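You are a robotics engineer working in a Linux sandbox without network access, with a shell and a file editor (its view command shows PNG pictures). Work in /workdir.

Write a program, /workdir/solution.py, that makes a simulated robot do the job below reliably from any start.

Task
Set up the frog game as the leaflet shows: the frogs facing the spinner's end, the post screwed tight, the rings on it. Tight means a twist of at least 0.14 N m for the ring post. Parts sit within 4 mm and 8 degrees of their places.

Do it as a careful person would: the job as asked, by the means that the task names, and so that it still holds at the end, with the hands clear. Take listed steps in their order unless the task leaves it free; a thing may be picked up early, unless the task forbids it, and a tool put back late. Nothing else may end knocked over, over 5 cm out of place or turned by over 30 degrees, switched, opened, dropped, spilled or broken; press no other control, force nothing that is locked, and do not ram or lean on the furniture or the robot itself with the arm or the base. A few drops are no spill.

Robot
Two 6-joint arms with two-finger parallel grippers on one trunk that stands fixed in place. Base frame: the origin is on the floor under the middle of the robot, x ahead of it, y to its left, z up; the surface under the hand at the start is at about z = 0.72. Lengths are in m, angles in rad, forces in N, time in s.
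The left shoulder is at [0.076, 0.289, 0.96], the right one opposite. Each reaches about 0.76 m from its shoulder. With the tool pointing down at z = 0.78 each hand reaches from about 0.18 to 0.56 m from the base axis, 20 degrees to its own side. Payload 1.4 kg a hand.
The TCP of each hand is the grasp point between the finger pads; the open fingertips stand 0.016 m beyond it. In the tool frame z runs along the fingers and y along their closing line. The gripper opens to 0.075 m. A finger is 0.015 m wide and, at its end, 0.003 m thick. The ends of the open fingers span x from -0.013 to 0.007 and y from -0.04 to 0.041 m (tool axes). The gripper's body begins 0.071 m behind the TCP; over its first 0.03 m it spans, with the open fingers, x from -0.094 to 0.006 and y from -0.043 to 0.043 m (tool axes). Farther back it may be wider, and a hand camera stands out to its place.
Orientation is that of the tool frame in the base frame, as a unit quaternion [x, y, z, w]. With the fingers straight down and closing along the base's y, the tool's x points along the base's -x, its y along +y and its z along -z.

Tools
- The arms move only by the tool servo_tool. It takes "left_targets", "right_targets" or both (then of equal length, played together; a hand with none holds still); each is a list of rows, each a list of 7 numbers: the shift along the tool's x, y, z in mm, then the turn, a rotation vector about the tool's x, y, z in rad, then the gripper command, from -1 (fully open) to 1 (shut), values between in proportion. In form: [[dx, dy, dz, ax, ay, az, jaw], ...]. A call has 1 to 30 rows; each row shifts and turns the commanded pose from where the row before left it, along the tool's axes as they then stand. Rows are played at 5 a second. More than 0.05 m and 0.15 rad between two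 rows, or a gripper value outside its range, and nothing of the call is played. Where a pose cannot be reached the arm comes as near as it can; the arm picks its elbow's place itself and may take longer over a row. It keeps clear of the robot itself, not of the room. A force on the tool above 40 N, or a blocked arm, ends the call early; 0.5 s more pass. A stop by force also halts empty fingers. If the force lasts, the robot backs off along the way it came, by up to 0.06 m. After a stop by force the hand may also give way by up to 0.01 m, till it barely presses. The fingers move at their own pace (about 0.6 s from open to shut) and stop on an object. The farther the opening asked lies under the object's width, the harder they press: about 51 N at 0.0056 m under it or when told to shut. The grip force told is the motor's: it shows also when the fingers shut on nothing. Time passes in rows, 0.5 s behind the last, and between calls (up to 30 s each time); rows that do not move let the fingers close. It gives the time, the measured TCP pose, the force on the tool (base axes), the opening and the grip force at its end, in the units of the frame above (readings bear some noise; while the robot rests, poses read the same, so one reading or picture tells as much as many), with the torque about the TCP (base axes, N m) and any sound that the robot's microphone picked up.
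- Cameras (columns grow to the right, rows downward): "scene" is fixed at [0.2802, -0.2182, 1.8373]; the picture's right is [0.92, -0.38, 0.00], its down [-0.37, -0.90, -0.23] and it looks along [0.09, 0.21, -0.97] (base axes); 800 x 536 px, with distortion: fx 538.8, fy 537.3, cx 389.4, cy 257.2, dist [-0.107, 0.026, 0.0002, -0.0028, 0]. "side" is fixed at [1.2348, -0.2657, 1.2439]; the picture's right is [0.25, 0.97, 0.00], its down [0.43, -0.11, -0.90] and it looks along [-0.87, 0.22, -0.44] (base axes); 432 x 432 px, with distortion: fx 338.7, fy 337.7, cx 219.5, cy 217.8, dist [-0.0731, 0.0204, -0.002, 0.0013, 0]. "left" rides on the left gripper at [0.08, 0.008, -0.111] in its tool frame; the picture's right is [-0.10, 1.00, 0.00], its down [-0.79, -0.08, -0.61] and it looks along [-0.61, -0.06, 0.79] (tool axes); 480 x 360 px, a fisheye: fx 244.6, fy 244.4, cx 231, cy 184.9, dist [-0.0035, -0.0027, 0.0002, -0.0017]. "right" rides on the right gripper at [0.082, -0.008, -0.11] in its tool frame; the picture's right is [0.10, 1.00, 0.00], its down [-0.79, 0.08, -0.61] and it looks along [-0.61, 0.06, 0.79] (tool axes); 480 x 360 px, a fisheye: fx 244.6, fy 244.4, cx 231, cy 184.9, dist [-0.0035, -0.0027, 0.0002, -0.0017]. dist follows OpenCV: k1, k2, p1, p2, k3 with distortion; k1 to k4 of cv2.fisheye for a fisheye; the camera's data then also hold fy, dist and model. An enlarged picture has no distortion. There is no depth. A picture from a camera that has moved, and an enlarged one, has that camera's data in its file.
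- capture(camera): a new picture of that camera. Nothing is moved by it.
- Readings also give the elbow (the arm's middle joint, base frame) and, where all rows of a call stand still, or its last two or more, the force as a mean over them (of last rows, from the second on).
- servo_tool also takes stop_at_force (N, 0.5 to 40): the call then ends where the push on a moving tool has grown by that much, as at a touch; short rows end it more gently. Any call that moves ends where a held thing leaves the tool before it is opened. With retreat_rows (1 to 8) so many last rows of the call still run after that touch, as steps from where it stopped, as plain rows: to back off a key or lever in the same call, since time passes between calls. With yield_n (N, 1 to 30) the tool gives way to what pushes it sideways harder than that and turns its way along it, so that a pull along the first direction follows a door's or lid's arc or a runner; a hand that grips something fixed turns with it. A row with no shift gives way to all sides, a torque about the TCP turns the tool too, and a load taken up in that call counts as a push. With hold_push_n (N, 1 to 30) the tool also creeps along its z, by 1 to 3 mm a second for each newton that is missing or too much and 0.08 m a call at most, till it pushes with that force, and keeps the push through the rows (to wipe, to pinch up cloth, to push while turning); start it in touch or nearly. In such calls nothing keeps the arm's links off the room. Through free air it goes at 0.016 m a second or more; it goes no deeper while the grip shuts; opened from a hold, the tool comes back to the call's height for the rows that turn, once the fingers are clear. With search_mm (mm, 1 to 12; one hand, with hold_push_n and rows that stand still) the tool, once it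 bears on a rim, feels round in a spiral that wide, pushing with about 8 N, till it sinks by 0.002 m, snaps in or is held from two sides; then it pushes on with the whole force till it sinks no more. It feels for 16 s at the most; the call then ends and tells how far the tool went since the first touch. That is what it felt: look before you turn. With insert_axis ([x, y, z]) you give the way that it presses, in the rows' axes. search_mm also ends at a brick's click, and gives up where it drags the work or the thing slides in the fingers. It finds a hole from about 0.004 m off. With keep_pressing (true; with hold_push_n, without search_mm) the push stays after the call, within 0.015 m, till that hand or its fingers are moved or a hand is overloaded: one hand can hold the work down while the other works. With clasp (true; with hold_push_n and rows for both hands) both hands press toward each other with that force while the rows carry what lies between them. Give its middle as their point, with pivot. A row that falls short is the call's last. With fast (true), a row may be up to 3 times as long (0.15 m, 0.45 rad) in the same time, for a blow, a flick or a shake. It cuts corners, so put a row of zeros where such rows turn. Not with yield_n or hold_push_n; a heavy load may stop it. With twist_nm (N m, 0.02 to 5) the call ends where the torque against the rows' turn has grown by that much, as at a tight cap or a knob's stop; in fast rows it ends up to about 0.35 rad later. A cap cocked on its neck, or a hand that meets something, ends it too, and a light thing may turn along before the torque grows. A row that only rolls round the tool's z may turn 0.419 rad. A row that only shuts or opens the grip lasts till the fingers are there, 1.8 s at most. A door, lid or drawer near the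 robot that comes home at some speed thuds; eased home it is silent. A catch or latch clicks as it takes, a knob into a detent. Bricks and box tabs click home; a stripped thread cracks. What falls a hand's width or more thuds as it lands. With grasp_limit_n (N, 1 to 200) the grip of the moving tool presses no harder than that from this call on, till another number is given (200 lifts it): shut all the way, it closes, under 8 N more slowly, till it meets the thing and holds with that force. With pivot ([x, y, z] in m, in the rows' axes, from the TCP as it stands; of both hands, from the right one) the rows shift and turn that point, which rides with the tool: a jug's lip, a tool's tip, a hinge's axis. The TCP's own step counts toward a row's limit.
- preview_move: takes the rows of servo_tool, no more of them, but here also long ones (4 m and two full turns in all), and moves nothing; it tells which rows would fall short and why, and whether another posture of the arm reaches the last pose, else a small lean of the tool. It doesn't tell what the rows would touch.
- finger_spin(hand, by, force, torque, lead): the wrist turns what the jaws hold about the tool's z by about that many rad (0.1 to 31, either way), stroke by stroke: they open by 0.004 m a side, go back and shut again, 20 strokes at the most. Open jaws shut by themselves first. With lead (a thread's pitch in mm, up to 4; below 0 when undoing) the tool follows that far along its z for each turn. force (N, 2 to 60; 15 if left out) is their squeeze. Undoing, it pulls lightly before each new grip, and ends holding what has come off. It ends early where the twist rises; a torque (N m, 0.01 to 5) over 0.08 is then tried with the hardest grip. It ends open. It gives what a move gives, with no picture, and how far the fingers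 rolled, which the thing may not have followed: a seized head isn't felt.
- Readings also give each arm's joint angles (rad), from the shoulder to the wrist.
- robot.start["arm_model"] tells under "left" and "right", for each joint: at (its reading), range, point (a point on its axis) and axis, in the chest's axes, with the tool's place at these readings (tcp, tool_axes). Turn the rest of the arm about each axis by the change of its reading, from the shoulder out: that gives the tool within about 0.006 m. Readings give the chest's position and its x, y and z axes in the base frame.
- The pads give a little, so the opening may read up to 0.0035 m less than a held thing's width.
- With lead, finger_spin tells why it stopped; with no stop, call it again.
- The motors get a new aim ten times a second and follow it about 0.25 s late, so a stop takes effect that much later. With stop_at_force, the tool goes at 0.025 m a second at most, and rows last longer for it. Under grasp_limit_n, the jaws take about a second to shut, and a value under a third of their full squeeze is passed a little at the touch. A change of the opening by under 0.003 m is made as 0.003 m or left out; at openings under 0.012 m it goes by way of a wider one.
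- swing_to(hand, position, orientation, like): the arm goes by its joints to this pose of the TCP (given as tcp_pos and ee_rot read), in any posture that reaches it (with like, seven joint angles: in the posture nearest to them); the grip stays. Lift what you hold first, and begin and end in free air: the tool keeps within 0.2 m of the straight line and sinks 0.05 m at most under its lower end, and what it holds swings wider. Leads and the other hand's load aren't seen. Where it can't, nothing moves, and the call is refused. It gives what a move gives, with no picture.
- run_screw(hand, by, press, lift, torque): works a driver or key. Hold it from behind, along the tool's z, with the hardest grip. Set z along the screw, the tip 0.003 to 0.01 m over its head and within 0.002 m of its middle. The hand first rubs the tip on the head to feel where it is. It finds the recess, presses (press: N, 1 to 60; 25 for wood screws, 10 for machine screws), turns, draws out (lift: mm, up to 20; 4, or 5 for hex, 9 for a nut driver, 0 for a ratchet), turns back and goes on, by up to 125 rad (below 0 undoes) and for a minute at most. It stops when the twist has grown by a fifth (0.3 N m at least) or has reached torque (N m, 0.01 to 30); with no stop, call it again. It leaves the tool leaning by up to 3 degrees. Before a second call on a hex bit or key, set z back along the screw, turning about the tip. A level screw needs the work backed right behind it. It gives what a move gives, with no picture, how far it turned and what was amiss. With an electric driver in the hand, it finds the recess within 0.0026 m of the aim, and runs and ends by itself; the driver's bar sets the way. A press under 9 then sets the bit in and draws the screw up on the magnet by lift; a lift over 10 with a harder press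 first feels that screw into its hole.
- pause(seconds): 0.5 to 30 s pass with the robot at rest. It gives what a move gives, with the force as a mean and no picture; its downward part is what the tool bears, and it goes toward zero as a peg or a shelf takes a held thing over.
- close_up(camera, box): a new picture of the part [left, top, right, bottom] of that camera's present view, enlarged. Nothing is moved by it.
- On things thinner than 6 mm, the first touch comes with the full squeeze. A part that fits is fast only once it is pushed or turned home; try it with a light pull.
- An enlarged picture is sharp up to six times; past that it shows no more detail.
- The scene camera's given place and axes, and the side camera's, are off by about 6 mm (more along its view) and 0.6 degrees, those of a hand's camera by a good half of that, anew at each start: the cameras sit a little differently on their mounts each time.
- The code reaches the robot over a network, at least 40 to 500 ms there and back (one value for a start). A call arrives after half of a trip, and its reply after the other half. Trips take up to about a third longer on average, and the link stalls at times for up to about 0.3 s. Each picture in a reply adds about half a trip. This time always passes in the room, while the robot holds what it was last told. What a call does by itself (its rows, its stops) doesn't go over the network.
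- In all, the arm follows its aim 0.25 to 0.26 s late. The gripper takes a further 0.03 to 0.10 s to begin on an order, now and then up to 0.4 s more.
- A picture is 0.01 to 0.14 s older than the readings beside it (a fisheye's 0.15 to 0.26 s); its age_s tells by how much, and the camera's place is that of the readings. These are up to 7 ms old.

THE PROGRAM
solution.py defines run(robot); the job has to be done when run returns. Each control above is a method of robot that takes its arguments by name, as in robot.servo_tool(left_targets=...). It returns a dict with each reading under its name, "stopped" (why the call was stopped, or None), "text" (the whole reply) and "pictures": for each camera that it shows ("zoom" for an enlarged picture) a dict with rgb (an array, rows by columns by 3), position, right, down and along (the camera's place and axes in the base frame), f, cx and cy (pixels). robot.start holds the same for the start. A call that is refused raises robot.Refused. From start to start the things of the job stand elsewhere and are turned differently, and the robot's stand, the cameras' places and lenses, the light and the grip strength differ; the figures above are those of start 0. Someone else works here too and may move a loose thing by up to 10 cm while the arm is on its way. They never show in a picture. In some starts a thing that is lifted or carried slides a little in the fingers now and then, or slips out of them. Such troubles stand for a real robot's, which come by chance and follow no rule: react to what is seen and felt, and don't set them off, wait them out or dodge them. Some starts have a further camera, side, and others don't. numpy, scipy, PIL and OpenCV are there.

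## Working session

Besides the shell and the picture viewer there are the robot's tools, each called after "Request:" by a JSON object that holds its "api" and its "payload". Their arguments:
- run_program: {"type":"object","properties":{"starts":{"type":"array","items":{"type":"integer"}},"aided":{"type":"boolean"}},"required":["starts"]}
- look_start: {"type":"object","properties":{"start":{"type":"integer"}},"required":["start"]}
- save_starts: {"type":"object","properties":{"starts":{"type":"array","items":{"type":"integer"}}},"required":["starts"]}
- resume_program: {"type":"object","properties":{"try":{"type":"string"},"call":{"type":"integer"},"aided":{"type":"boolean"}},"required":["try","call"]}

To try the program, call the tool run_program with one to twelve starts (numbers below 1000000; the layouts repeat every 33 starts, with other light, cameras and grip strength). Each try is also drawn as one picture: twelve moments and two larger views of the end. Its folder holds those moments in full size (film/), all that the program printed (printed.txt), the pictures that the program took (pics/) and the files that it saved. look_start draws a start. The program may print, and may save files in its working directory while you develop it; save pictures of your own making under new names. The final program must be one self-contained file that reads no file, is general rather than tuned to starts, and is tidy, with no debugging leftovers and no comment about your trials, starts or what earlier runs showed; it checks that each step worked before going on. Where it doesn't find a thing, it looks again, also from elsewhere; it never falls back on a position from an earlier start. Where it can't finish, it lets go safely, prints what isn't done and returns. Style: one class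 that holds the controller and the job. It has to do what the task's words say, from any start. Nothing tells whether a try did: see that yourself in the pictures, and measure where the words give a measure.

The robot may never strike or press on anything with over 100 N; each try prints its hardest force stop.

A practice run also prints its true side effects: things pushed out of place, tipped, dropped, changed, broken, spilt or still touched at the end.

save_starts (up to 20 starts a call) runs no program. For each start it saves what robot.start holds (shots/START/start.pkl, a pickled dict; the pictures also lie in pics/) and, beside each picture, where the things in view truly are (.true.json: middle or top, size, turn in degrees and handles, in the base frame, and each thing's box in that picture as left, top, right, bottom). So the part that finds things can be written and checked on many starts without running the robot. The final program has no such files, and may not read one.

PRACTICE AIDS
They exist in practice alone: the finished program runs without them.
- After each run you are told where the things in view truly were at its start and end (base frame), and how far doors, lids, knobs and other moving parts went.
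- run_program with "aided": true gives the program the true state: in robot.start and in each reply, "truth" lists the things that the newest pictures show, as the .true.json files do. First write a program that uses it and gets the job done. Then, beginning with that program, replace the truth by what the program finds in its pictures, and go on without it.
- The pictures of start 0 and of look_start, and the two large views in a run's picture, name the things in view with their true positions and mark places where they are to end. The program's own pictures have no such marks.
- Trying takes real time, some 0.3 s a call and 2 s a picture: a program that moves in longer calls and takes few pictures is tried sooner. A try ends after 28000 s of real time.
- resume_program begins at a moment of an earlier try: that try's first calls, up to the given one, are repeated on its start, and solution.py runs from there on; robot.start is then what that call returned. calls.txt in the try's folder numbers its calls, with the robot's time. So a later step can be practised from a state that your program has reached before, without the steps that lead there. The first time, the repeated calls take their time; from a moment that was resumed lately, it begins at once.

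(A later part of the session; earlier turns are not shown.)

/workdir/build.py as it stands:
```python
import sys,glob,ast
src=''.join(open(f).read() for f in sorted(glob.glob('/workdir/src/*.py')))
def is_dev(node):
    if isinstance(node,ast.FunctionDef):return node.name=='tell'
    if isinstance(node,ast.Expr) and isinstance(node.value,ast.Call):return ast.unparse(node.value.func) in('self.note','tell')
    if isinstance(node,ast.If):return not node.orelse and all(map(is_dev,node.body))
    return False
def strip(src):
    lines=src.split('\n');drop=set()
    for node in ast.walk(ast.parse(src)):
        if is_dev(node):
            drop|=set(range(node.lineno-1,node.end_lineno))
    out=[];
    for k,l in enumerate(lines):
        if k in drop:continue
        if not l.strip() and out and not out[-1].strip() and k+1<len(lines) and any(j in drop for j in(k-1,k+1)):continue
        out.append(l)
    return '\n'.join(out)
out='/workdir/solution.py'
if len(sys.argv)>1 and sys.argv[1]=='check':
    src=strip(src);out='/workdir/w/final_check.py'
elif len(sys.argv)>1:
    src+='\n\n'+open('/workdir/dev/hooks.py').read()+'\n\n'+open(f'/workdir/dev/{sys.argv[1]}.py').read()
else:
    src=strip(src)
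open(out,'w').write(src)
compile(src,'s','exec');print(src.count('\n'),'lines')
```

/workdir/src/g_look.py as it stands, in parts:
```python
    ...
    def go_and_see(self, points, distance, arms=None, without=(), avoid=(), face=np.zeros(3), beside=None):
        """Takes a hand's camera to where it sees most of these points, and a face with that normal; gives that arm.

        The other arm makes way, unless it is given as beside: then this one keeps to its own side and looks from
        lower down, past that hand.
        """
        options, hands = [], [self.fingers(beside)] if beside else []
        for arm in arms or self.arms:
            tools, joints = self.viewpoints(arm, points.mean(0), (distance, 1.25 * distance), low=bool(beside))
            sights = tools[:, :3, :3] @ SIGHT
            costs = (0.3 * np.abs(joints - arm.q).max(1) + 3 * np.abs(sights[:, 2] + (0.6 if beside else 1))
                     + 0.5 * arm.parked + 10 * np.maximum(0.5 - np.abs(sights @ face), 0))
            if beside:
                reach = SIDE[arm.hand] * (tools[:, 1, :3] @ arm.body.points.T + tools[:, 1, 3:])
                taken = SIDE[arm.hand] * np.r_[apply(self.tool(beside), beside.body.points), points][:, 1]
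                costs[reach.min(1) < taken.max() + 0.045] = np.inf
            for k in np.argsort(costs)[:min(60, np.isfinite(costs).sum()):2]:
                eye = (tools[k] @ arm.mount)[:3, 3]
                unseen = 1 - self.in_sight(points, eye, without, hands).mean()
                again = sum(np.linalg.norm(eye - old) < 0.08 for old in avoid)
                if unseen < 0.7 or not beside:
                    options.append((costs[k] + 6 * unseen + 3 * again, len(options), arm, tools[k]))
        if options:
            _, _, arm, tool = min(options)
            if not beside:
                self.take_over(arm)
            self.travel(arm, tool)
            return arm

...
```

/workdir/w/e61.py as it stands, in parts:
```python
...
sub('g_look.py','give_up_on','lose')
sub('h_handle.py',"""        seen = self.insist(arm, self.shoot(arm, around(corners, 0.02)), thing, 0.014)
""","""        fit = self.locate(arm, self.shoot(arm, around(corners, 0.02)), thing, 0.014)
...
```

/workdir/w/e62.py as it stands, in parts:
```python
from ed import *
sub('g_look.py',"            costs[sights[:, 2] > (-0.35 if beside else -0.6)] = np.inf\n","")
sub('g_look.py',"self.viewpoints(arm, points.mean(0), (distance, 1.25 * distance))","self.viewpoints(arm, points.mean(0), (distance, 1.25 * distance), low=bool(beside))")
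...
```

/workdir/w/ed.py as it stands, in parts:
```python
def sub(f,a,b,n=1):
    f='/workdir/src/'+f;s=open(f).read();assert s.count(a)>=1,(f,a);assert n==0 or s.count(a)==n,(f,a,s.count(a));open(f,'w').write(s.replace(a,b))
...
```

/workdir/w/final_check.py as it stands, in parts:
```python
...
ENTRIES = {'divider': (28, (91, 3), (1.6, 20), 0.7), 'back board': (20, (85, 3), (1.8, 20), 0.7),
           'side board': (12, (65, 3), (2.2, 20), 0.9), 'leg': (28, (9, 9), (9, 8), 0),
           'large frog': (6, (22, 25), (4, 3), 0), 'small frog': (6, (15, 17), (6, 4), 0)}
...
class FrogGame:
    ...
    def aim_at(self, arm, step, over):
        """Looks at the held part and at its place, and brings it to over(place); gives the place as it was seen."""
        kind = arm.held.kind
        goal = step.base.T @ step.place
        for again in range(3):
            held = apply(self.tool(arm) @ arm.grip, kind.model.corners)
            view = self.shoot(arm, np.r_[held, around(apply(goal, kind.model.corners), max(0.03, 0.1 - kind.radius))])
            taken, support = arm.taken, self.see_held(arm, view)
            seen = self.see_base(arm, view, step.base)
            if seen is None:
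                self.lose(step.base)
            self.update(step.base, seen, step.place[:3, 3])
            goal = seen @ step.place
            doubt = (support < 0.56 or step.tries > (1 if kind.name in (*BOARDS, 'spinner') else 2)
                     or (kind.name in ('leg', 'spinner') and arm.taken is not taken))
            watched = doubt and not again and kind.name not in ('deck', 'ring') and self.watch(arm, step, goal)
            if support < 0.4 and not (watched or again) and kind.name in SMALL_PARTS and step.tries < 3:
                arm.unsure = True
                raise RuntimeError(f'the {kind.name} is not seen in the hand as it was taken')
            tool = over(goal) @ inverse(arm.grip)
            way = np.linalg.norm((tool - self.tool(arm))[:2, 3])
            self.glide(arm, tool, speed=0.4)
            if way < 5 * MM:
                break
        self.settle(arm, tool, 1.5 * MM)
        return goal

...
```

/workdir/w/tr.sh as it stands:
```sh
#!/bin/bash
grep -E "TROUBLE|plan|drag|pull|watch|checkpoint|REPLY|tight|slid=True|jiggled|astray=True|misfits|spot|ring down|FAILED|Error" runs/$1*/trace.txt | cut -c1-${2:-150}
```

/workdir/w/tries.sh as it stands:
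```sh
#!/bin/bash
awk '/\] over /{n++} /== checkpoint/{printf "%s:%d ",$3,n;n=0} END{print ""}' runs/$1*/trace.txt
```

```bash
cd /workdir/w && cat > e63.py <<'E'
from ed import *
sub('h_handle.py',"kind.name not in ('deck', 'ring') and self.watch","kind.name in (*ENTRIES, 'spinner') and self.watch")
sub('g_look.py',"costs[reach.min(1) < taken.max() + 0.045] = np.inf","costs[(reach.min(1) < taken.max() + 0.045) | (np.abs(sights @ face) < 0.48)] = np.inf")
E
python3 e63.py; cd ..; python3 build.py check; python3 w/lint.py; awk 'length>120' w/final_check.py; python3 build.py p3;  OMP_NUM_THREADS=1 python3 w/s6.py | grep -v post
```

```text
2308 lines
never called __init__
write-only attrs []
undefined set()
self attrs {'home', 'robot', 'reply', 'tray', 'arms', 'guard', 'plate', 'in_vain', 'lenses', 'deck', 'kinds', 'things', 'mat', 'scene'}
2448 lines
050_start13 162 leg left was 0.77 0.61 -> seen 0.51 sz -0.60 face 0.83 dist 0.092
051_start14 129 leg left was 0.82 0.51 -> seen 0.49 sz -0.55 face 0.75 dist 0.116
051_start14 180 leg right was 0.00 0.00 -> seen 0.46 sz -0.48 face 0.77 dist 0.066
051_start14 193 leg right was 0.38 0.13 -> seen 0.49 sz -0.43 face 0.48 dist 0.077
052_start15 329 large frog left was 0.88 0.37 -> seen 0.51 sz -0.43 face 0.66 dist 0.108
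052_start15 344 large frog left was 0.85 0.36 -> seen 0.49 sz -0.54 face 0.62 dist 0.106
052_start15 377 large frog right was 0.67 0.41 -> seen 0.56 sz -0.43 face 0.59 dist 0.110
053_start16 59 divider right was 0.94 0.89 -> seen 0.94 sz -0.58 face 0.95 dist 0.121
053_start16 154 leg right was 0.88 0.11 -> seen 0.44 sz -0.40 face 0.74 dist 0.086
054_start17 70 divider left was 1.00 0.81 -> seen 0.94 sz -0.54 face 0.87 dist 0.158
056_start18 127 leg left was 0.86 0.46 -> seen 0.52 sz -0.61 face 0.88 dist 0.094
058_start39 90 divider right was 0.84 0.89 -> seen 0.94 sz -0.61 face 0.95 dist 0.115
058_start39 366 large frog left was 0.71 0.68 -> seen 0.63 sz -0.43 face 0.68 dist 0.120
058_start39 502 side board right was 0.75 0.93 -> seen 0.86 sz -0.60 face 0.78 dist 0.109
059_start34 599 spinner right was 0.84 0.53 -> seen 0.62 sz -0.54 face 0.59 dist 0.063
059_start36 390 spinner right was 0.87 0.64 -> seen 0.55 sz -0.64 face 0.52 dist 0.091
059_start37 405 spinner right was 0.00 0.00 -> seen 0.60 sz -0.43 face 0.59 dist 0.113
059_start41 398 spinner right was 0.00 0.00 -> none
```

Request:
{"api": "run_program", "payload": {"starts": [40,41,42,43,44,70]}}

```text
start 40: the program ran to its end; ended at 1107 s after 585 calls; force stops 0; side effects: none; picture: runs/060_start40/film.png
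truly, at the start (base frame, m): green game deck middle [0.532, 0.475, 0.76], turned -95.0 degrees; blue lane divider middle [0.606, -0.028, 0.748], turned 3.0 degrees; red side board middle [0.609, -0.104, 0.763], turned 3.0 degrees; blue lane divider middle [0.608, -0.066, 0.748], turned 3.0 degrees; red side board middle [0.611, -0.142, 0.763], turned 3.0 degrees; yellow back board middle [0.613, -0.18, 0.783], turned 3.0 degrees; game leg middle [0.372, 0.518, 0.77], turned -89.0 degrees; game leg middle [0.372, 0.466, 0.77], turned -89.0 degrees; game leg middle [0.373, 0.414, 0.77], turned -89.0 degrees; game leg middle [0.373, 0.362, 0.77], turned -89.0 degrees; large brass frog middle [0.382, -0.033, 0.749], turned -131.0 degrees; small brass frog middle [0.459, -0.25, 0.742], turned 21.0 degrees; small brass frog middle [0.394, -0.17, 0.742], turned -29.0 degrees; paddle spinner middle [0.575, -0.262, 0.73], turned 8.0 degrees; brass throwing ring middle [0.399, -0.107, 0.724], turned -111.0 degrees; brass throwing ring middle [0.394, -0.254, 0.724], turned -123.0 degrees
truly, at the end (base frame, m): green game deck middle [0.483, 0.151, 0.823], turned -97.0 degrees; blue lane divider middle [0.487, 0.182, 0.752], turned -7.0 degrees; red side board middle [0.496, 0.254, 0.85], turned -7.0 degrees; blue lane divider middle [0.479, 0.119, 0.752], turned -7.0 degrees; red side board middle [0.471, 0.049, 0.85], turned -7.0 degrees; yellow back board middle [0.568, 0.141, 0.87], turned 83.0 degrees; game leg middle [0.552, 0.038, 0.775], turned -97.0 degrees; game leg middle [0.579, 0.242, 0.775], turned -98.0 degrees; game leg middle [0.414, 0.263, 0.775], turned -97.0 degrees; game leg middle [0.388, 0.059, 0.775], turned -97.0 degrees; large brass frog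 middle [0.519, 0.147, 0.842], turned -97.0 degrees; small brass frog middle [0.516, 0.087, 0.835], turned -97.0 degrees; small brass frog middle [0.531, 0.206, 0.835], turned -97.0 degrees; paddle spinner middle [0.436, 0.157, 0.832], turned 83.0 degrees; brass throwing ring middle [0.346, 0.083, 0.775], turned -78.0 degrees; brass throwing ring middle [0.345, 0.083, 0.757], turned 114.0 degrees
DONE

start 41: the program ran to its end; ended at 1362 s after 590 calls; force stops 0; side effects: none; picture: runs/060_start41/film.png
truly, at the start (base frame, m): green game deck middle [0.495, 0.414, 0.76], turned -101.0 degrees; blue lane divider middle [0.484, -0.061, 0.748], turned 4.0 degrees; red side board middle [0.49, -0.137, 0.763], turned 4.0 degrees; blue lane divider middle [0.487, -0.099, 0.748], turned 4.0 degrees; red side board middle [0.492, -0.175, 0.763], turned 4.0 degrees; yellow back board middle [0.495, -0.213, 0.783], turned 4.0 degrees; game leg middle [0.329, 0.481, 0.77], turned -87.0 degrees; game leg middle [0.332, 0.429, 0.77], turned -87.0 degrees; game leg middle [0.334, 0.377, 0.77], turned -87.0 degrees; game leg middle [0.337, 0.325, 0.77], turned -87.0 degrees; large brass frog middle [0.358, -0.268, 0.749], turned -66.0 degrees; small brass frog middle [0.437, -0.305, 0.742], turned 81.0 degrees; small brass frog middle [0.361, -0.165, 0.742], turned -161.0 degrees; paddle spinner middle [0.284, -0.32, 0.73], turned -77.0 degrees; brass throwing ring middle [0.27, 0.207, 0.724], turned 18.0 degrees; brass throwing ring middle [0.334, -0.072, 0.724], turned -114.0 degrees
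truly, at the end (base frame, m): green game deck middle [0.454, 0.099, 0.823], turned -90.0 degrees; blue lane divider middle [0.454, 0.132, 0.752], turned 0.0 degrees; red side board middle [0.453, 0.202, 0.85], turned 0.0 degrees; blue lane divider middle [0.454, 0.067, 0.752], turned 0.0 degrees; red side board middle [0.453, -0.005, 0.85], turned 0.0 degrees; yellow back board middle [0.539, 0.098, 0.87], turned 90.0 degrees; game leg middle [0.537, -0.004, 0.775], turned -180.0 degrees; game leg middle [0.538, 0.202, 0.775], turned -90.0 degrees; game leg middle [0.372, 0.202, 0.775], turned 90.0 degrees; game leg middle [0.371, -0.004, 0.775], turned -90.0 degrees; large brass frog middle [0.49, 0.099, 0.842], turned -91.0 degrees; small brass frog middle [0.494, 0.039, 0.835], turned -89.0 degrees; small brass frog middle [0.494, 0.159, 0.835], turned -90.0 degrees; paddle spinner middle [0.406, 0.1, 0.832], turned -90.0 degrees; brass throwing ring middle [0.327, 0.014, 0.766], turned -45.0 degrees; brass throwing ring middle [0.327, 0.014, 0.757], turned 86.0 degrees
DONE

start 42: the program ran to its end; ended at 588 s after 306 calls; force stops 0; side effects: none; picture: runs/060_start42/film.png
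truly, at the start (base frame, m): green game deck middle [0.49, 0.29, 0.76], turned -80.0 degrees; blue lane divider middle [0.568, -0.201, 0.748], turned -10.0 degrees; red side board middle [0.555, -0.276, 0.763], turned -10.0 degrees; blue lane divider middle [0.562, -0.239, 0.748], turned -10.0 degrees; red side board middle [0.548, -0.314, 0.763], turned -10.0 degrees; yellow back board middle [0.542, -0.351, 0.783], turned -10.0 degrees; game leg middle [0.28, 0.35, 0.77], turned -90.0 degrees; game leg middle [0.28, 0.298, 0.77], turned -90.0 degrees; game leg middle [0.28, 0.246, 0.77], turned -90.0 degrees; game leg middle [0.28, 0.194, 0.77], turned -90.0 degrees; large brass frog middle [0.609, -0.108, 0.749], turned -70.0 degrees; small brass frog middle [0.375, -0.294, 0.742], turned 119.0 degrees; small brass frog middle [0.296, -0.326, 0.742], turned 72.0 degrees; paddle spinner middle [0.341, -0.221, 0.73], turned 139.0 degrees; brass throwing ring middle [0.427, -0.168, 0.724], turned -126.0 degrees; brass throwing ring middle [0.56, -0.431, 0.724], turned 6.0 degrees
truly, at the end (base frame, m): green game deck middle [0.454, -0.001, 0.823], turned -90.0 degrees; blue lane divider middle [0.454, -0.032, 0.752], turned 0.0 degrees; red side board middle [0.555, -0.276, 0.763], turned -10.0 degrees; blue lane divider middle [0.454, 0.032, 0.752], turned 0.0 degrees; red side board middle [0.548, -0.314, 0.763], turned -10.0 degrees; yellow back board middle [0.542, -0.351, 0.783], turned -10.0 degrees; game leg middle [0.371, -0.103, 0.775], turned 90.0 degrees; game leg middle [0.372, 0.103, 0.775], turned 180.0 degrees; game leg middle [0.537, -0.103, 0.775], turned 180.0 degrees; game leg middle [0.538, 0.103, 0.775], turned 0.0 degrees; large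 brass frog middle [0.605, -0.103, 0.749], turned -67.0 degrees; small brass frog middle [0.375, -0.294, 0.742], turned 119.0 degrees; small brass frog middle [0.296, -0.326, 0.742], turned 72.0 degrees; paddle spinner middle [0.341, -0.221, 0.73], turned 139.0 degrees; brass throwing ring middle [0.427, -0.168, 0.724], turned -126.0 degrees; brass throwing ring middle [0.56, -0.431, 0.724], turned 6.0 degrees
FAILED no way was found to take the large frog to its place

start 43: the program ran to its end; ended at 1099 s after 564 calls; force stops 0; side effects: none; picture: runs/060_start43/film.png
truly, at the start (base frame, m): green game deck middle [0.542, 0.307, 0.76], turned -90.0 degrees; blue lane divider middle [0.574, -0.104, 0.748], turned 0.0 degrees; red side board middle [0.574, -0.18, 0.763], turned 0.0 degrees; blue lane divider middle [0.574, -0.142, 0.748], turned 0.0 degrees; red side board middle [0.574, -0.218, 0.763], turned 0.0 degrees; yellow back board middle [0.575, -0.256, 0.783], turned 0.0 degrees; game leg middle [0.391, 0.366, 0.77], turned -86.0 degrees; game leg middle [0.395, 0.314, 0.77], turned -86.0 degrees; game leg middle [0.399, 0.262, 0.77], turned -86.0 degrees; game leg middle [0.402, 0.21, 0.77], turned -86.0 degrees; large brass frog middle [0.343, -0.375, 0.749], turned 124.0 degrees; small brass frog middle [0.386, -0.213, 0.742], turned -119.0 degrees; small brass frog middle [0.471, -0.36, 0.742], turned -55.0 degrees; paddle spinner middle [0.471, -0.192, 0.73], turned -122.0 degrees; brass throwing ring middle [0.339, -0.117, 0.724], turned -129.0 degrees; brass throwing ring middle [0.325, 0.057, 0.724], turned 88.0 degrees
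truly, at the end (base frame, m): green game deck middle [0.481, 0.037, 0.823], turned -94.0 degrees; blue lane divider middle [0.48, 0.005, 0.752], turned -4.0 degrees; red side board middle [0.474, -0.066, 0.85], turned -4.0 degrees; blue lane divider middle [0.484, 0.069, 0.752], turned -4.0 degrees; red side board middle [0.488, 0.139, 0.85], turned -4.0 degrees; yellow back board middle [0.566, 0.031, 0.87], turned 86.0 degrees; game leg middle [0.406, 0.145, 0.775], turned 86.0 degrees; game leg middle [0.392, -0.061, 0.775], turned -94.0 degrees; game leg middle [0.558, -0.071, 0.775], turned -94.0 degrees; game leg middle [0.571, 0.134, 0.775], turned -94.0 degrees; large brass frog middle [0.518, 0.034, 0.842], turned -94.0 degrees; small brass frog middle [0.526, 0.094, 0.835], turned -94.0 degrees; small brass frog middle [0.518, -0.026, 0.835], turned -94.0 degrees; paddle spinner middle [0.433, 0.041, 0.832], turned -93.0 degrees; brass throwing ring middle [0.349, -0.038, 0.748], turned 70.0 degrees; brass throwing ring middle [0.349, -0.039, 0.757], turned 82.0 degrees
DONE

start 44: the program ran to its end; ended at 1190 s after 661 calls; force stops 0; side effects: none; picture: runs/060_start44/film.png
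truly, at the start (base frame, m): green game deck middle [0.576, 0.27, 0.76], turned -99.0 degrees; blue lane divider middle [0.665, -0.193, 0.748], turned 17.0 degrees; red side board middle [0.687, -0.266, 0.763], turned 17.0 degrees; blue lane divider middle [0.676, -0.23, 0.748], turned 17.0 degrees; red side board middle [0.698, -0.302, 0.763], turned 17.0 degrees; yellow back board middle [0.709, -0.339, 0.783], turned 17.0 degrees; game leg middle [0.388, 0.377, 0.77], turned -79.0 degrees; game leg middle [0.398, 0.326, 0.77], turned -79.0 degrees; game leg middle [0.408, 0.275, 0.77], turned -79.0 degrees; game leg middle [0.417, 0.224, 0.77], turned -79.0 degrees; large brass frog middle [0.433, -0.199, 0.749], turned 167.0 degrees; small brass frog middle [0.378, -0.396, 0.742], turned -102.0 degrees; small brass frog middle [0.546, -0.374, 0.742], turned -158.0 degrees; paddle spinner middle [0.614, -0.46, 0.73], turned -149.0 degrees; brass throwing ring middle [0.466, -0.266, 0.724], turned -6.0 degrees; brass throwing ring middle [0.43, -0.329, 0.724], turned -168.0 degrees
truly, at the end (base frame, m): green game deck middle [0.519, -0.015, 0.823], turned -100.0 degrees; blue lane divider middle [0.525, 0.017, 0.752], turned -10.0 degrees; red side board middle [0.537, 0.086, 0.85], turned -10.0 degrees; blue lane divider middle [0.515, -0.046, 0.752], turned -10.0 degrees; red side board middle [0.501, -0.117, 0.85], turned -10.0 degrees; yellow back board middle [0.603, -0.031, 0.87], turned 80.0 degrees; game leg middle [0.584, -0.13, 0.775], turned 170.0 degrees; game leg middle [0.456, 0.101, 0.775], turned -100.0 degrees; game leg middle [0.42, -0.101, 0.775], turned -100.0 degrees; game leg middle [0.62, 0.072, 0.775], turned -100.0 degrees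; large brass frog middle [0.555, -0.021, 0.842], turned -101.0 degrees; small brass frog middle [0.548, -0.082, 0.835], turned -101.0 degrees; small brass frog middle [0.57, 0.037, 0.835], turned -100.0 degrees; paddle spinner middle [0.472, -0.006, 0.832], turned 80.0 degrees; brass throwing ring middle [0.38, -0.075, 0.757], turned -137.0 degrees; brass throwing ring middle [0.379, -0.075, 0.748], turned -117.0 degrees
DONE

start 70: the program ran to its end; ended at 1126 s after 604 calls; force stops 0; side effects: none; picture: runs/060_start70/film.png
truly, at the start (base frame, m): green game deck middle [0.541, 0.416, 0.76], turned -86.0 degrees; blue lane divider middle [0.63, -0.091, 0.748], turned 13.0 degrees; red side board middle [0.647, -0.165, 0.763], turned 13.0 degrees; blue lane divider middle [0.638, -0.128, 0.748], turned 13.0 degrees; red side board middle [0.655, -0.202, 0.763], turned 13.0 degrees; yellow back board middle [0.664, -0.239, 0.783], turned 13.0 degrees; game leg middle [0.378, 0.48, 0.77], turned -93.0 degrees; game leg middle [0.376, 0.428, 0.77], turned -93.0 degrees; game leg middle [0.373, 0.376, 0.77], turned -93.0 degrees; game leg middle [0.371, 0.324, 0.77], turned -93.0 degrees; large brass frog middle [0.483, -0.14, 0.749], turned 7.0 degrees; small brass frog middle [0.605, -0.339, 0.742], turned 101.0 degrees; small brass frog middle [0.517, -0.25, 0.742], turned 94.0 degrees; paddle spinner middle [0.387, -0.366, 0.73], turned 69.0 degrees; brass throwing ring middle [0.378, -0.082, 0.724], turned -94.0 degrees; brass throwing ring middle [0.425, -0.163, 0.724], turned -171.0 degrees
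truly, at the end (base frame, m): green game deck middle [0.472, 0.089, 0.823], turned -87.0 degrees; blue lane divider middle [0.473, 0.056, 0.752], turned 3.0 degrees; red side board middle [0.467, 0.192, 0.85], turned 3.0 degrees; blue lane divider middle [0.469, 0.12, 0.752], turned 4.0 degrees; red side board middle [0.477, -0.015, 0.85], turned 3.0 degrees; yellow back board middle [0.556, 0.093, 0.87], turned 93.0 degrees; game leg middle [0.561, -0.01, 0.775], turned -86.0 degrees; game leg middle [0.382, 0.186, 0.775], turned 94.0 degrees; game leg middle [0.394, -0.02, 0.775], turned -177.0 degrees; game leg middle [0.548, 0.195, 0.775], turned -87.0 degrees; large brass frog middle [0.507, 0.091, 0.842], turned -86.0 degrees; small brass frog middle [0.515, 0.031, 0.835], turned -87.0 degrees; small brass frog middle [0.508, 0.151, 0.835], turned -86.0 degrees; paddle spinner middle [0.424, 0.086, 0.832], turned 94.0 degrees; brass throwing ring middle [0.348, -0.005, 0.766], turned 121.0 degrees; brass throwing ring middle [0.348, -0.004, 0.775], turned 49.0 degrees
DONE
```

```bash
cd /workdir && w/tr.sh 060_start42 170; tail -30 runs/060_start42/trace.txt | cut -c1-170; for s in 40 41 43 44 70; do echo == $s; w/tries.sh 060_start$s; grep -E "watch|TROUBLE|slid=True|REPLY|tight way" runs/060_start$s/trace.txt | cut -c1-150; done; ls runs/060_start42/v0*.jpg | head -12
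```

```text
[8 10s] spot small frog sup=0.69 n=288 sh=1.00 at=[ 302.33 -334.11  720.  ]
[8 10s] spot small frog sup=0.76 n=314 sh=1.00 at=[ 381.42 -302.41  720.  ]
[8 10s] spot ring sup=0.71 n=149 sh=1.00 at=[ 399.29 -403.56  720.  ]
[8 10s] spot ring sup=0.82 n=143 sh=1.00 at=[ 433.27 -177.04  720.  ]
[8 10s] spot post sup=0.78 n=213 sh=1.00 at=[ 270.69 -424.37  733.6 ]
[8 10s] spot spinner sup=0.88 n=240 sh=1.00 at=[ 347.7  -228.6   730.25]
[9 10s] spot large frog sup=0.74 n=349 sh=1.00 at=[ 616.8  -116.29  720.  ]
[9 10s] spot ring sup=0.74 n=149 sh=1.00 at=[ 567.39 -441.8   720.  ]
[10 10s] spot ring sup=0.76 n=148 sh=1.00 at=[279.09 -17.38 720.  ]
[21 42s] misfits m=[0.79 0.76 1.48 0.81 1.  ] off=[  1.78   5.62   2.67 -38.82  10.79  33.28] base=[ 2.62 -3.54  1.95  3.92 -5.2   0.  ]
[33 70s] misfits m=[1.03 1.21 0.62 0.72 0.76] off=[-16.15  -6.57   1.49  -3.69  29.27  -5.65] base=[  5.52 -15.97  -2.86  -8.28  -3.04   0.  ]
== checkpoint -1 call 33 cpu 22
== checkpoint 0 call 33 cpu 23
[33 70s] plan large frog hand=right cost=6.69 rest=True tilt=34.0 rough=False
[40] REPLY stopped in row 9 (right hand): the held thing left the tool; the commanded pose is now the measured one []
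[41] REPLY stopped (right hand): the held thing left the tool; the commanded pose is now the measured one []
[41 86s] TROUBLE the right arm was stopped: stopped in row 9 (right hand): the held thing left the tool; the commanded pose is now the measured one 
[42 87s] plan divider hand=right cost=1.48 rest=False tilt=26.0 rough=False
== checkpoint 1 call 63 cpu 28
[63 122s] plan divider hand=right cost=1.38 rest=False tilt=26.0 rough=False
== checkpoint 2 call 86 cpu 31
[86 156s] plan leg hand=left cost=1.71 rest=False tilt=26.0 rough=False
== checkpoint 3 call 107 cpu 34
[107 195s] plan leg hand=right cost=2.35 rest=False tilt=42.0 rough=False
== checkpoint 4 call 132 cpu 37
[132 239s] plan leg hand=left cost=1.75 rest=False tilt=26.0 rough=False
== checkpoint 5 call 160 cpu 40
[160 283s] plan leg hand=left cost=0.71 rest=False tilt=2.0 rough=False
== checkpoint 6 call 178 cpu 42
[178 314s] plan post hand=right cost=8.91 rest=True tilt=7.5 rough=False
[192 349s] plan post hand=right cost=5.27 rest=True tilt=47.5 rough=False
[208 385s] plan post hand=right cost=0.68 rest=False tilt=0.0 rough=False
[271 523s] tighten angle=0.02 M=0.18 w=22.9
[272 524s] tighten angle=0.04 M=0.31 w=22.9
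[273 524s] tighten angle=0.06 M=0.27 w=22.9
[274 525s] tighten angle=0.08 M=0.23 w=22.9
[275 526s] tighten angle=0.1 M=0.31 w=22.9
[276 527s] tighten angle=0.12 M=0.3 w=22.9
[277 528s] tighten angle=0.14 M=0.46 w=22.9
== checkpoint 7 call 279 cpu 61
[279 531s] plan deck hand=left cost=1.4 rest=False tilt=18.0 rough=False
== checkpoint 8 call 297 cpu 66
[300 575s] TROUBLE no way was found to take the large frog to its place 
[301 577s] TROUBLE no way was found to take the large frog to its place 
[302 579s] TROUBLE no way was found to take the large frog to its place 
[303 580s] TROUBLE no way was found to take the large frog to its place 
    g.complete(STEPS[k]);checkpoint(g,k+1)
    raise RuntimeError(f'no way was found to take the {step.kind.name} to its place')
RuntimeError: no way was found to take the large frog to its place
[292 557s] over     off=[-1.19  0.22 18.48 -0.06  0.06  0.25]
[293 559s] landed   off=[-0.59 -1.82  1.46 -0.34 -0.01 -0.16]
[294 560s] home     off=[-0.18 -1.92  0.15 -0.3  -0.11 -0.24]
[297 563s] locate tray sup=0.83 n=322 sh=0.34 off=[-1.72  0.27 -0.19 -0.    0.09  0.09]
[297 563s] inspect sup=0.86 n=1111 sh=0.79 off=[ 0.63 -0.56 -0.3  -0.24  0.07  0.11]
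[297 563s]   other sup=0.86 n=1112 sh=0.79 off=[ 0.65 -0.64 -0.3  -0.35  0.1   0.12] z=[0.81 0.81 0.87] astray=False
== checkpoint 8 call 297 cpu 66
[300 575s] locate large frog sup=0.68 n=400 sh=1.00 off=[-7.82 -5.39  1.02  0.54  0.17  3.49]
[300 575s] TROUBLE no way was found to take the large frog to its place 
[301 577s] TROUBLE no way was found to take the large frog to its place 
[302 579s] TROUBLE no way was found to take the large frog to its place 
[303 580s] TROUBLE no way was found to take the large frog to its place 
Traceback (most recent call last):
  File "solution.py", line 2440, in run
    g.complete(STEPS[k]);checkpoint(g,k+1)
    ~~~~~~~~~~^^^^^^^^^^
  File "solution.py", line 2318, in complete
    self.persist(self.advance, self.make_step(*row))
    ~~~~~~~~~~~~^^^^^^^^^^^^^^^^^^^^^^^^^^^^^^^^^^^^
  File "solution.py", line 2303, in persist
    if action(*arguments):
       ~~~~~~^^^^^^^^^^^^
  File "solution.py", line 2273, in advance
    self.take(step)
    ~~~~~~~~~^^^^^^
  File "solution.py", line 2209, in take
    raise RuntimeError(f'no way was found to take the {step.kind.name} to its place')
RuntimeError: no way was found to take the large frog to its place

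[306 588s] end 
== 40
-1:0 0:0 1:1 2:1 3:1 4:1 5:1 6:1 7:1 8:1 9:1 10:1 11:1 12:1 13:2 14:1 15:1 16:1 17:1 18:1 19:1 
[99 188s] watch sup=0.83 n=231 sh=0.91 off=[ 0.07 -0.47 -4.66 -0.85 -0.59  0.18]
[202] REPLY stopped in row 9 (right hand): the held thing left the tool; the commanded pose is now the measured one []
[203 363s] TROUBLE the right arm was stopped: stopped in row 9 (right hand): the held thing left the tool; the commanded pose is now the measured one 
[432 823s] watch none 
== 41
-1:0 0:0 1:1 2:1 3:1 4:1 5:1 6:1 7:1 8:1 9:1 10:1 11:1 12:1 13:1 14:1 15:1 16:1 17:1 18:1 19:1 
[344] REPLY stopped in row 6 (left hand): the held thing left the tool; the commanded pose is now the measured one []
[345 806s] TROUBLE the left arm was stopped: stopped in row 6 (left hand): the held thing left the tool; the commanded pose is now the measured one 
== 43
-1:0 0:0 1:1 2:1 3:1 4:1 5:1 6:1 7:1 8:1 9:1 10:1 11:1 12:1 13:1 14:1 15:1 16:1 17:1 18:1 19:1 
== 44
-1:0 0:0 1:1 2:3 3:1 4:1 5:1 6:1 7:1 8:1 9:1 10:1 11:1 12:1 13:1 14:1 15:1 16:1 17:1 18:1 19:1 
[105 193s] TROUBLE the right hand has met something 
[108 197s] watch none 
[125 232s] watch sup=0.79 n=232 sh=0.92 off=[ -0.07   0.05 -14.96   0.17   8.66  -0.15]
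[140 252s] watch none 
[162 291s] held leg sup=0.96 n=118 sh=0.78 off=[ 0.49  1.45 -0.44  0.63 -0.3   0.19] slid=True
[473] REPLY stopped in row 6 (right hand): the held thing left the tool; the commanded pose is now the measured one []
[474 859s] TROUBLE the right arm was stopped: stopped in row 6 (right hand): the held thing left the tool; the commanded pose is now the measured one 
[484] REPLY stopped in row 7 (right hand): the held thing left the tool; the commanded pose is now the measured one []
[485 877s] TROUBLE the right arm was stopped: stopped in row 7 (right hand): the held thing left the tool; the commanded pose is now the measured one 
[497 901s] watch none 
== 70
-1:0 0:0 1:1 2:1 3:1 4:1 5:1 6:1 7:1 8:1 9:1 10:1 11:1 12:1 13:1 14:1 15:1 16:1 17:1 18:1 19:1 
runs/060_start42/v0008.jpg
runs/060_start42/v0009.jpg
runs/060_start42/v0010.jpg
runs/060_start42/v0012.jpg
runs/060_start42/v0014.jpg
runs/060_start42/v0015.jpg
runs/060_start42/v0017.jpg
runs/060_start42/v0019.jpg
runs/060_start42/v0021.jpg
runs/060_start42/v0024.jpg
runs/060_start42/v0026.jpg
runs/060_start42/v0027.jpg
```

View /workdir/runs/060_start42/film.png

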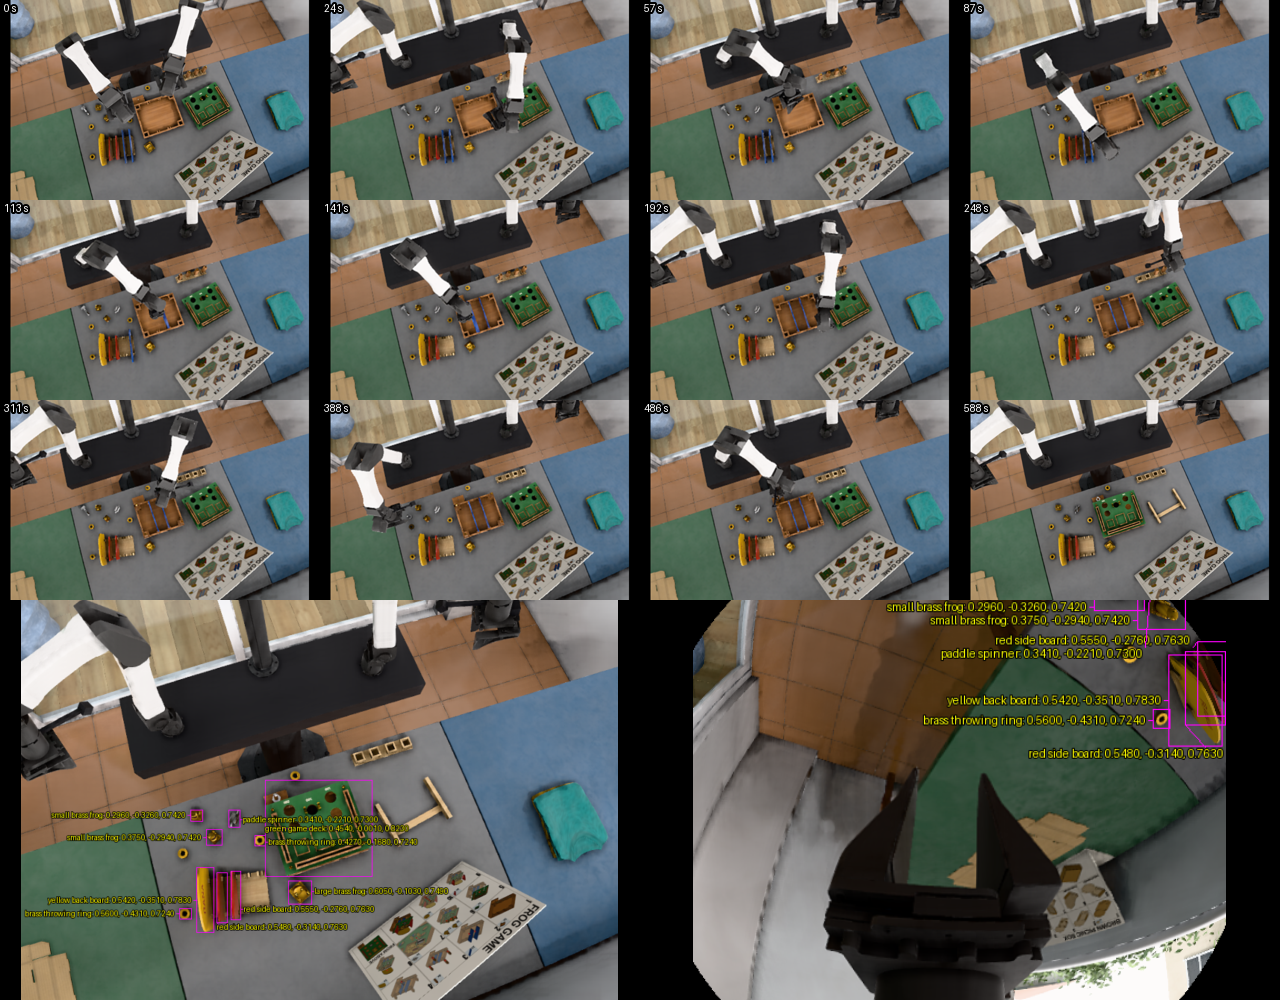

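```bash
cd /workdir && for d in runs/0{38,39,4,5,6}*; do awk -v d=$d '/\] plan /{k=$4; if($5!~/hand/)k=k" "$5} /TROUBLE.*(left the tool|slipped)/{print d, $1, k, $0}' $d/trace.txt | sed 's/TROUBLE the//; s/arm was stopped: stopped//' | cut -c6-120; done; echo; for d in runs/0{38,39,4,5,6}*; do grep -H -E "TROUBLE" $d/trace.txt | grep -v -E "left the tool|slipped|out of reach" | sed 's/trace.txt//' | cut -c6-120; done
```

```text
041_start3 [337 large frog [337 705s]  right  in row 6 (right hand): the held thing left the tool; the commanded po
041_start3 [346 large frog [346 723s]  right  in row 6 (right hand): the held thing left the tool; the commanded po
041_start3 [378 large frog [378 805s]  right  in row 15 (right hand): the held thing left the tool; the commanded p
043_start3 [338 large frog [338 709s]  right  in row 4 (right hand): the held thing left the tool; the commanded po
045_start3 [358 small frog [358 754s]  right  in row 8 (right hand): the held thing left the tool; the commanded po
048_start3 [381 small frog [381 807s]  right  in row 9 (right hand): the held thing left the tool; the commanded po
054_start17 [43 spinner [43 124s]  left  in row 5 (left hand): the held thing left the tool; the commanded pose is 
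054_start17 [222 post [222 487s]  right  in row 19 (right hand): the held thing left the tool; the commanded pose i
054_start17 [265 post [265 589s]  left  in row 5 (left hand): the held thing left the tool; the commanded pose is n
059_start34 [223 post [223 408s]  post has slipped 
059_start34 [491 small frog [491 916s]  left  in row 6 (left hand): the held thing left the tool; the commanded pos
059_start34 [541 small frog [541 1014s]  small frog has slipped 
059_start36 [545 ring [545 1147s]  right  in row 7 (right hand): the held thing left the tool; the commanded pose i
059_start40 [228 post [228 409s]  right  in row 5 (right hand): the held thing left the tool; the commanded pose is
060_start40 [203 post [203 363s]  right  in row 9 (right hand): the held thing left the tool; the commanded pose is
060_start41 [345 small frog [345 806s]  left  in row 6 (left hand): the held thing left the tool; the commanded pos
060_start42 [41 large frog [41 86s]  right  in row 9 (right hand): the held thing left the tool; the commanded pose
060_start44 [474 spinner [474 859s]  right  in row 6 (right hand): the held thing left the tool; the commanded pose
060_start44 [485 spinner [485 877s]  right  in row 7 (right hand): the held thing left the tool; the commanded pose

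038_start1/:[451 919s] TROUBLE the back board is not seen where it was 
038_start1/:[592 1203s] TROUBLE the tray is not seen where it was 
038_start1/:[599 1227s] TROUBLE the tray is not seen where it was 
038_start1/:[608 1253s] TROUBLE the tray is not seen where it was 
038_start1/:[615 1276s] TROUBLE the tray is not seen where it was 
039_start2/:[510 1014s] TROUBLE the back board is not seen where it was 
039_start2/:[521 1042s] TROUBLE the back board is not seen where it was 
039_start2/:[528 1057s] TROUBLE the back board is not seen where it was 
039_start2/:[535 1071s] TROUBLE the back board is not seen where it was 
041_start3/:[361 756s] TROUBLE the right arm was stopped: stopped in row 3 (right hand): the arm was blocked; the c
041_start3/:[369 775s] TROUBLE the deck is not seen where it was 
041_start3/:[450 953s] TROUBLE no large frog was found 
041_start3/:[489 1038s] TROUBLE no large frog was found 
043_start3/:[341 715s] TROUBLE no way was found to take the large frog to its place 
043_start3/:[342 722s] TROUBLE no way was found to take the large frog to its place 
043_start3/:[343 724s] TROUBLE no way was found to take the large frog to its place 
043_start3/:[344 726s] TROUBLE no way was found to take the large frog to its place 
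045_start3/:[404 858s] TROUBLE the right arm was stopped: stopped in row 24 (right hand): the arm was blocked (arm 
049_start12/:[403 889s] TROUBLE the small frog is not seen where it was 
050_start13/:[532 1165s] TROUBLE the ring is not seen where it was 
053_start16/:[288 614s] TROUBLE the post could not be taken on its stud 
056_start18/:[472 894s] TROUBLE the ring is not seen where it was 
057_start19/:[352 682s] TROUBLE the small frog is not seen where it was 
057_start20/:[378 737s] TROUBLE the spinner is not seen where it was 
058_start35/:[544 1127s] TROUBLE the ring is not seen where it was 
058_start37/:[366 705s] TROUBLE the small frog is not seen where it was 
058_start38/:[57 125s] TROUBLE the spinner is not seen where it was 
058_start38/:[432 926s] TROUBLE the spinner is not seen where it was 
058_start38/:[437 936s] TROUBLE the spinner is not seen where it was 
058_start38/:[442 945s] TROUBLE the spinner is not seen where it was 
058_start38/:[450 964s] TROUBLE the spinner is not seen where it was 
059_start34/:[228 415s] TROUBLE the post is not seen where it was 
059_start34/:[267 507s] TROUBLE the post is not seen where it was 
059_start40/:[206 370s] TROUBLE the right arm was stopped: stopped in row 1 (right hand): the force on the tool pas
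059_start40/:[427 815s] TROUBLE the deck is not seen where it was 
060_start42/:[300 575s] TROUBLE no way was found to take the large frog to its place 
060_start42/:[301 577s] TROUBLE no way was found to take the large frog to its place 
060_start42/:[302 579s] TROUBLE no way was found to take the large frog to its place 
060_start42/:[303 580s] TROUBLE no way was found to take the large frog to its place 
060_start44/:[105 193s] TROUBLE the right hand has met something 
```

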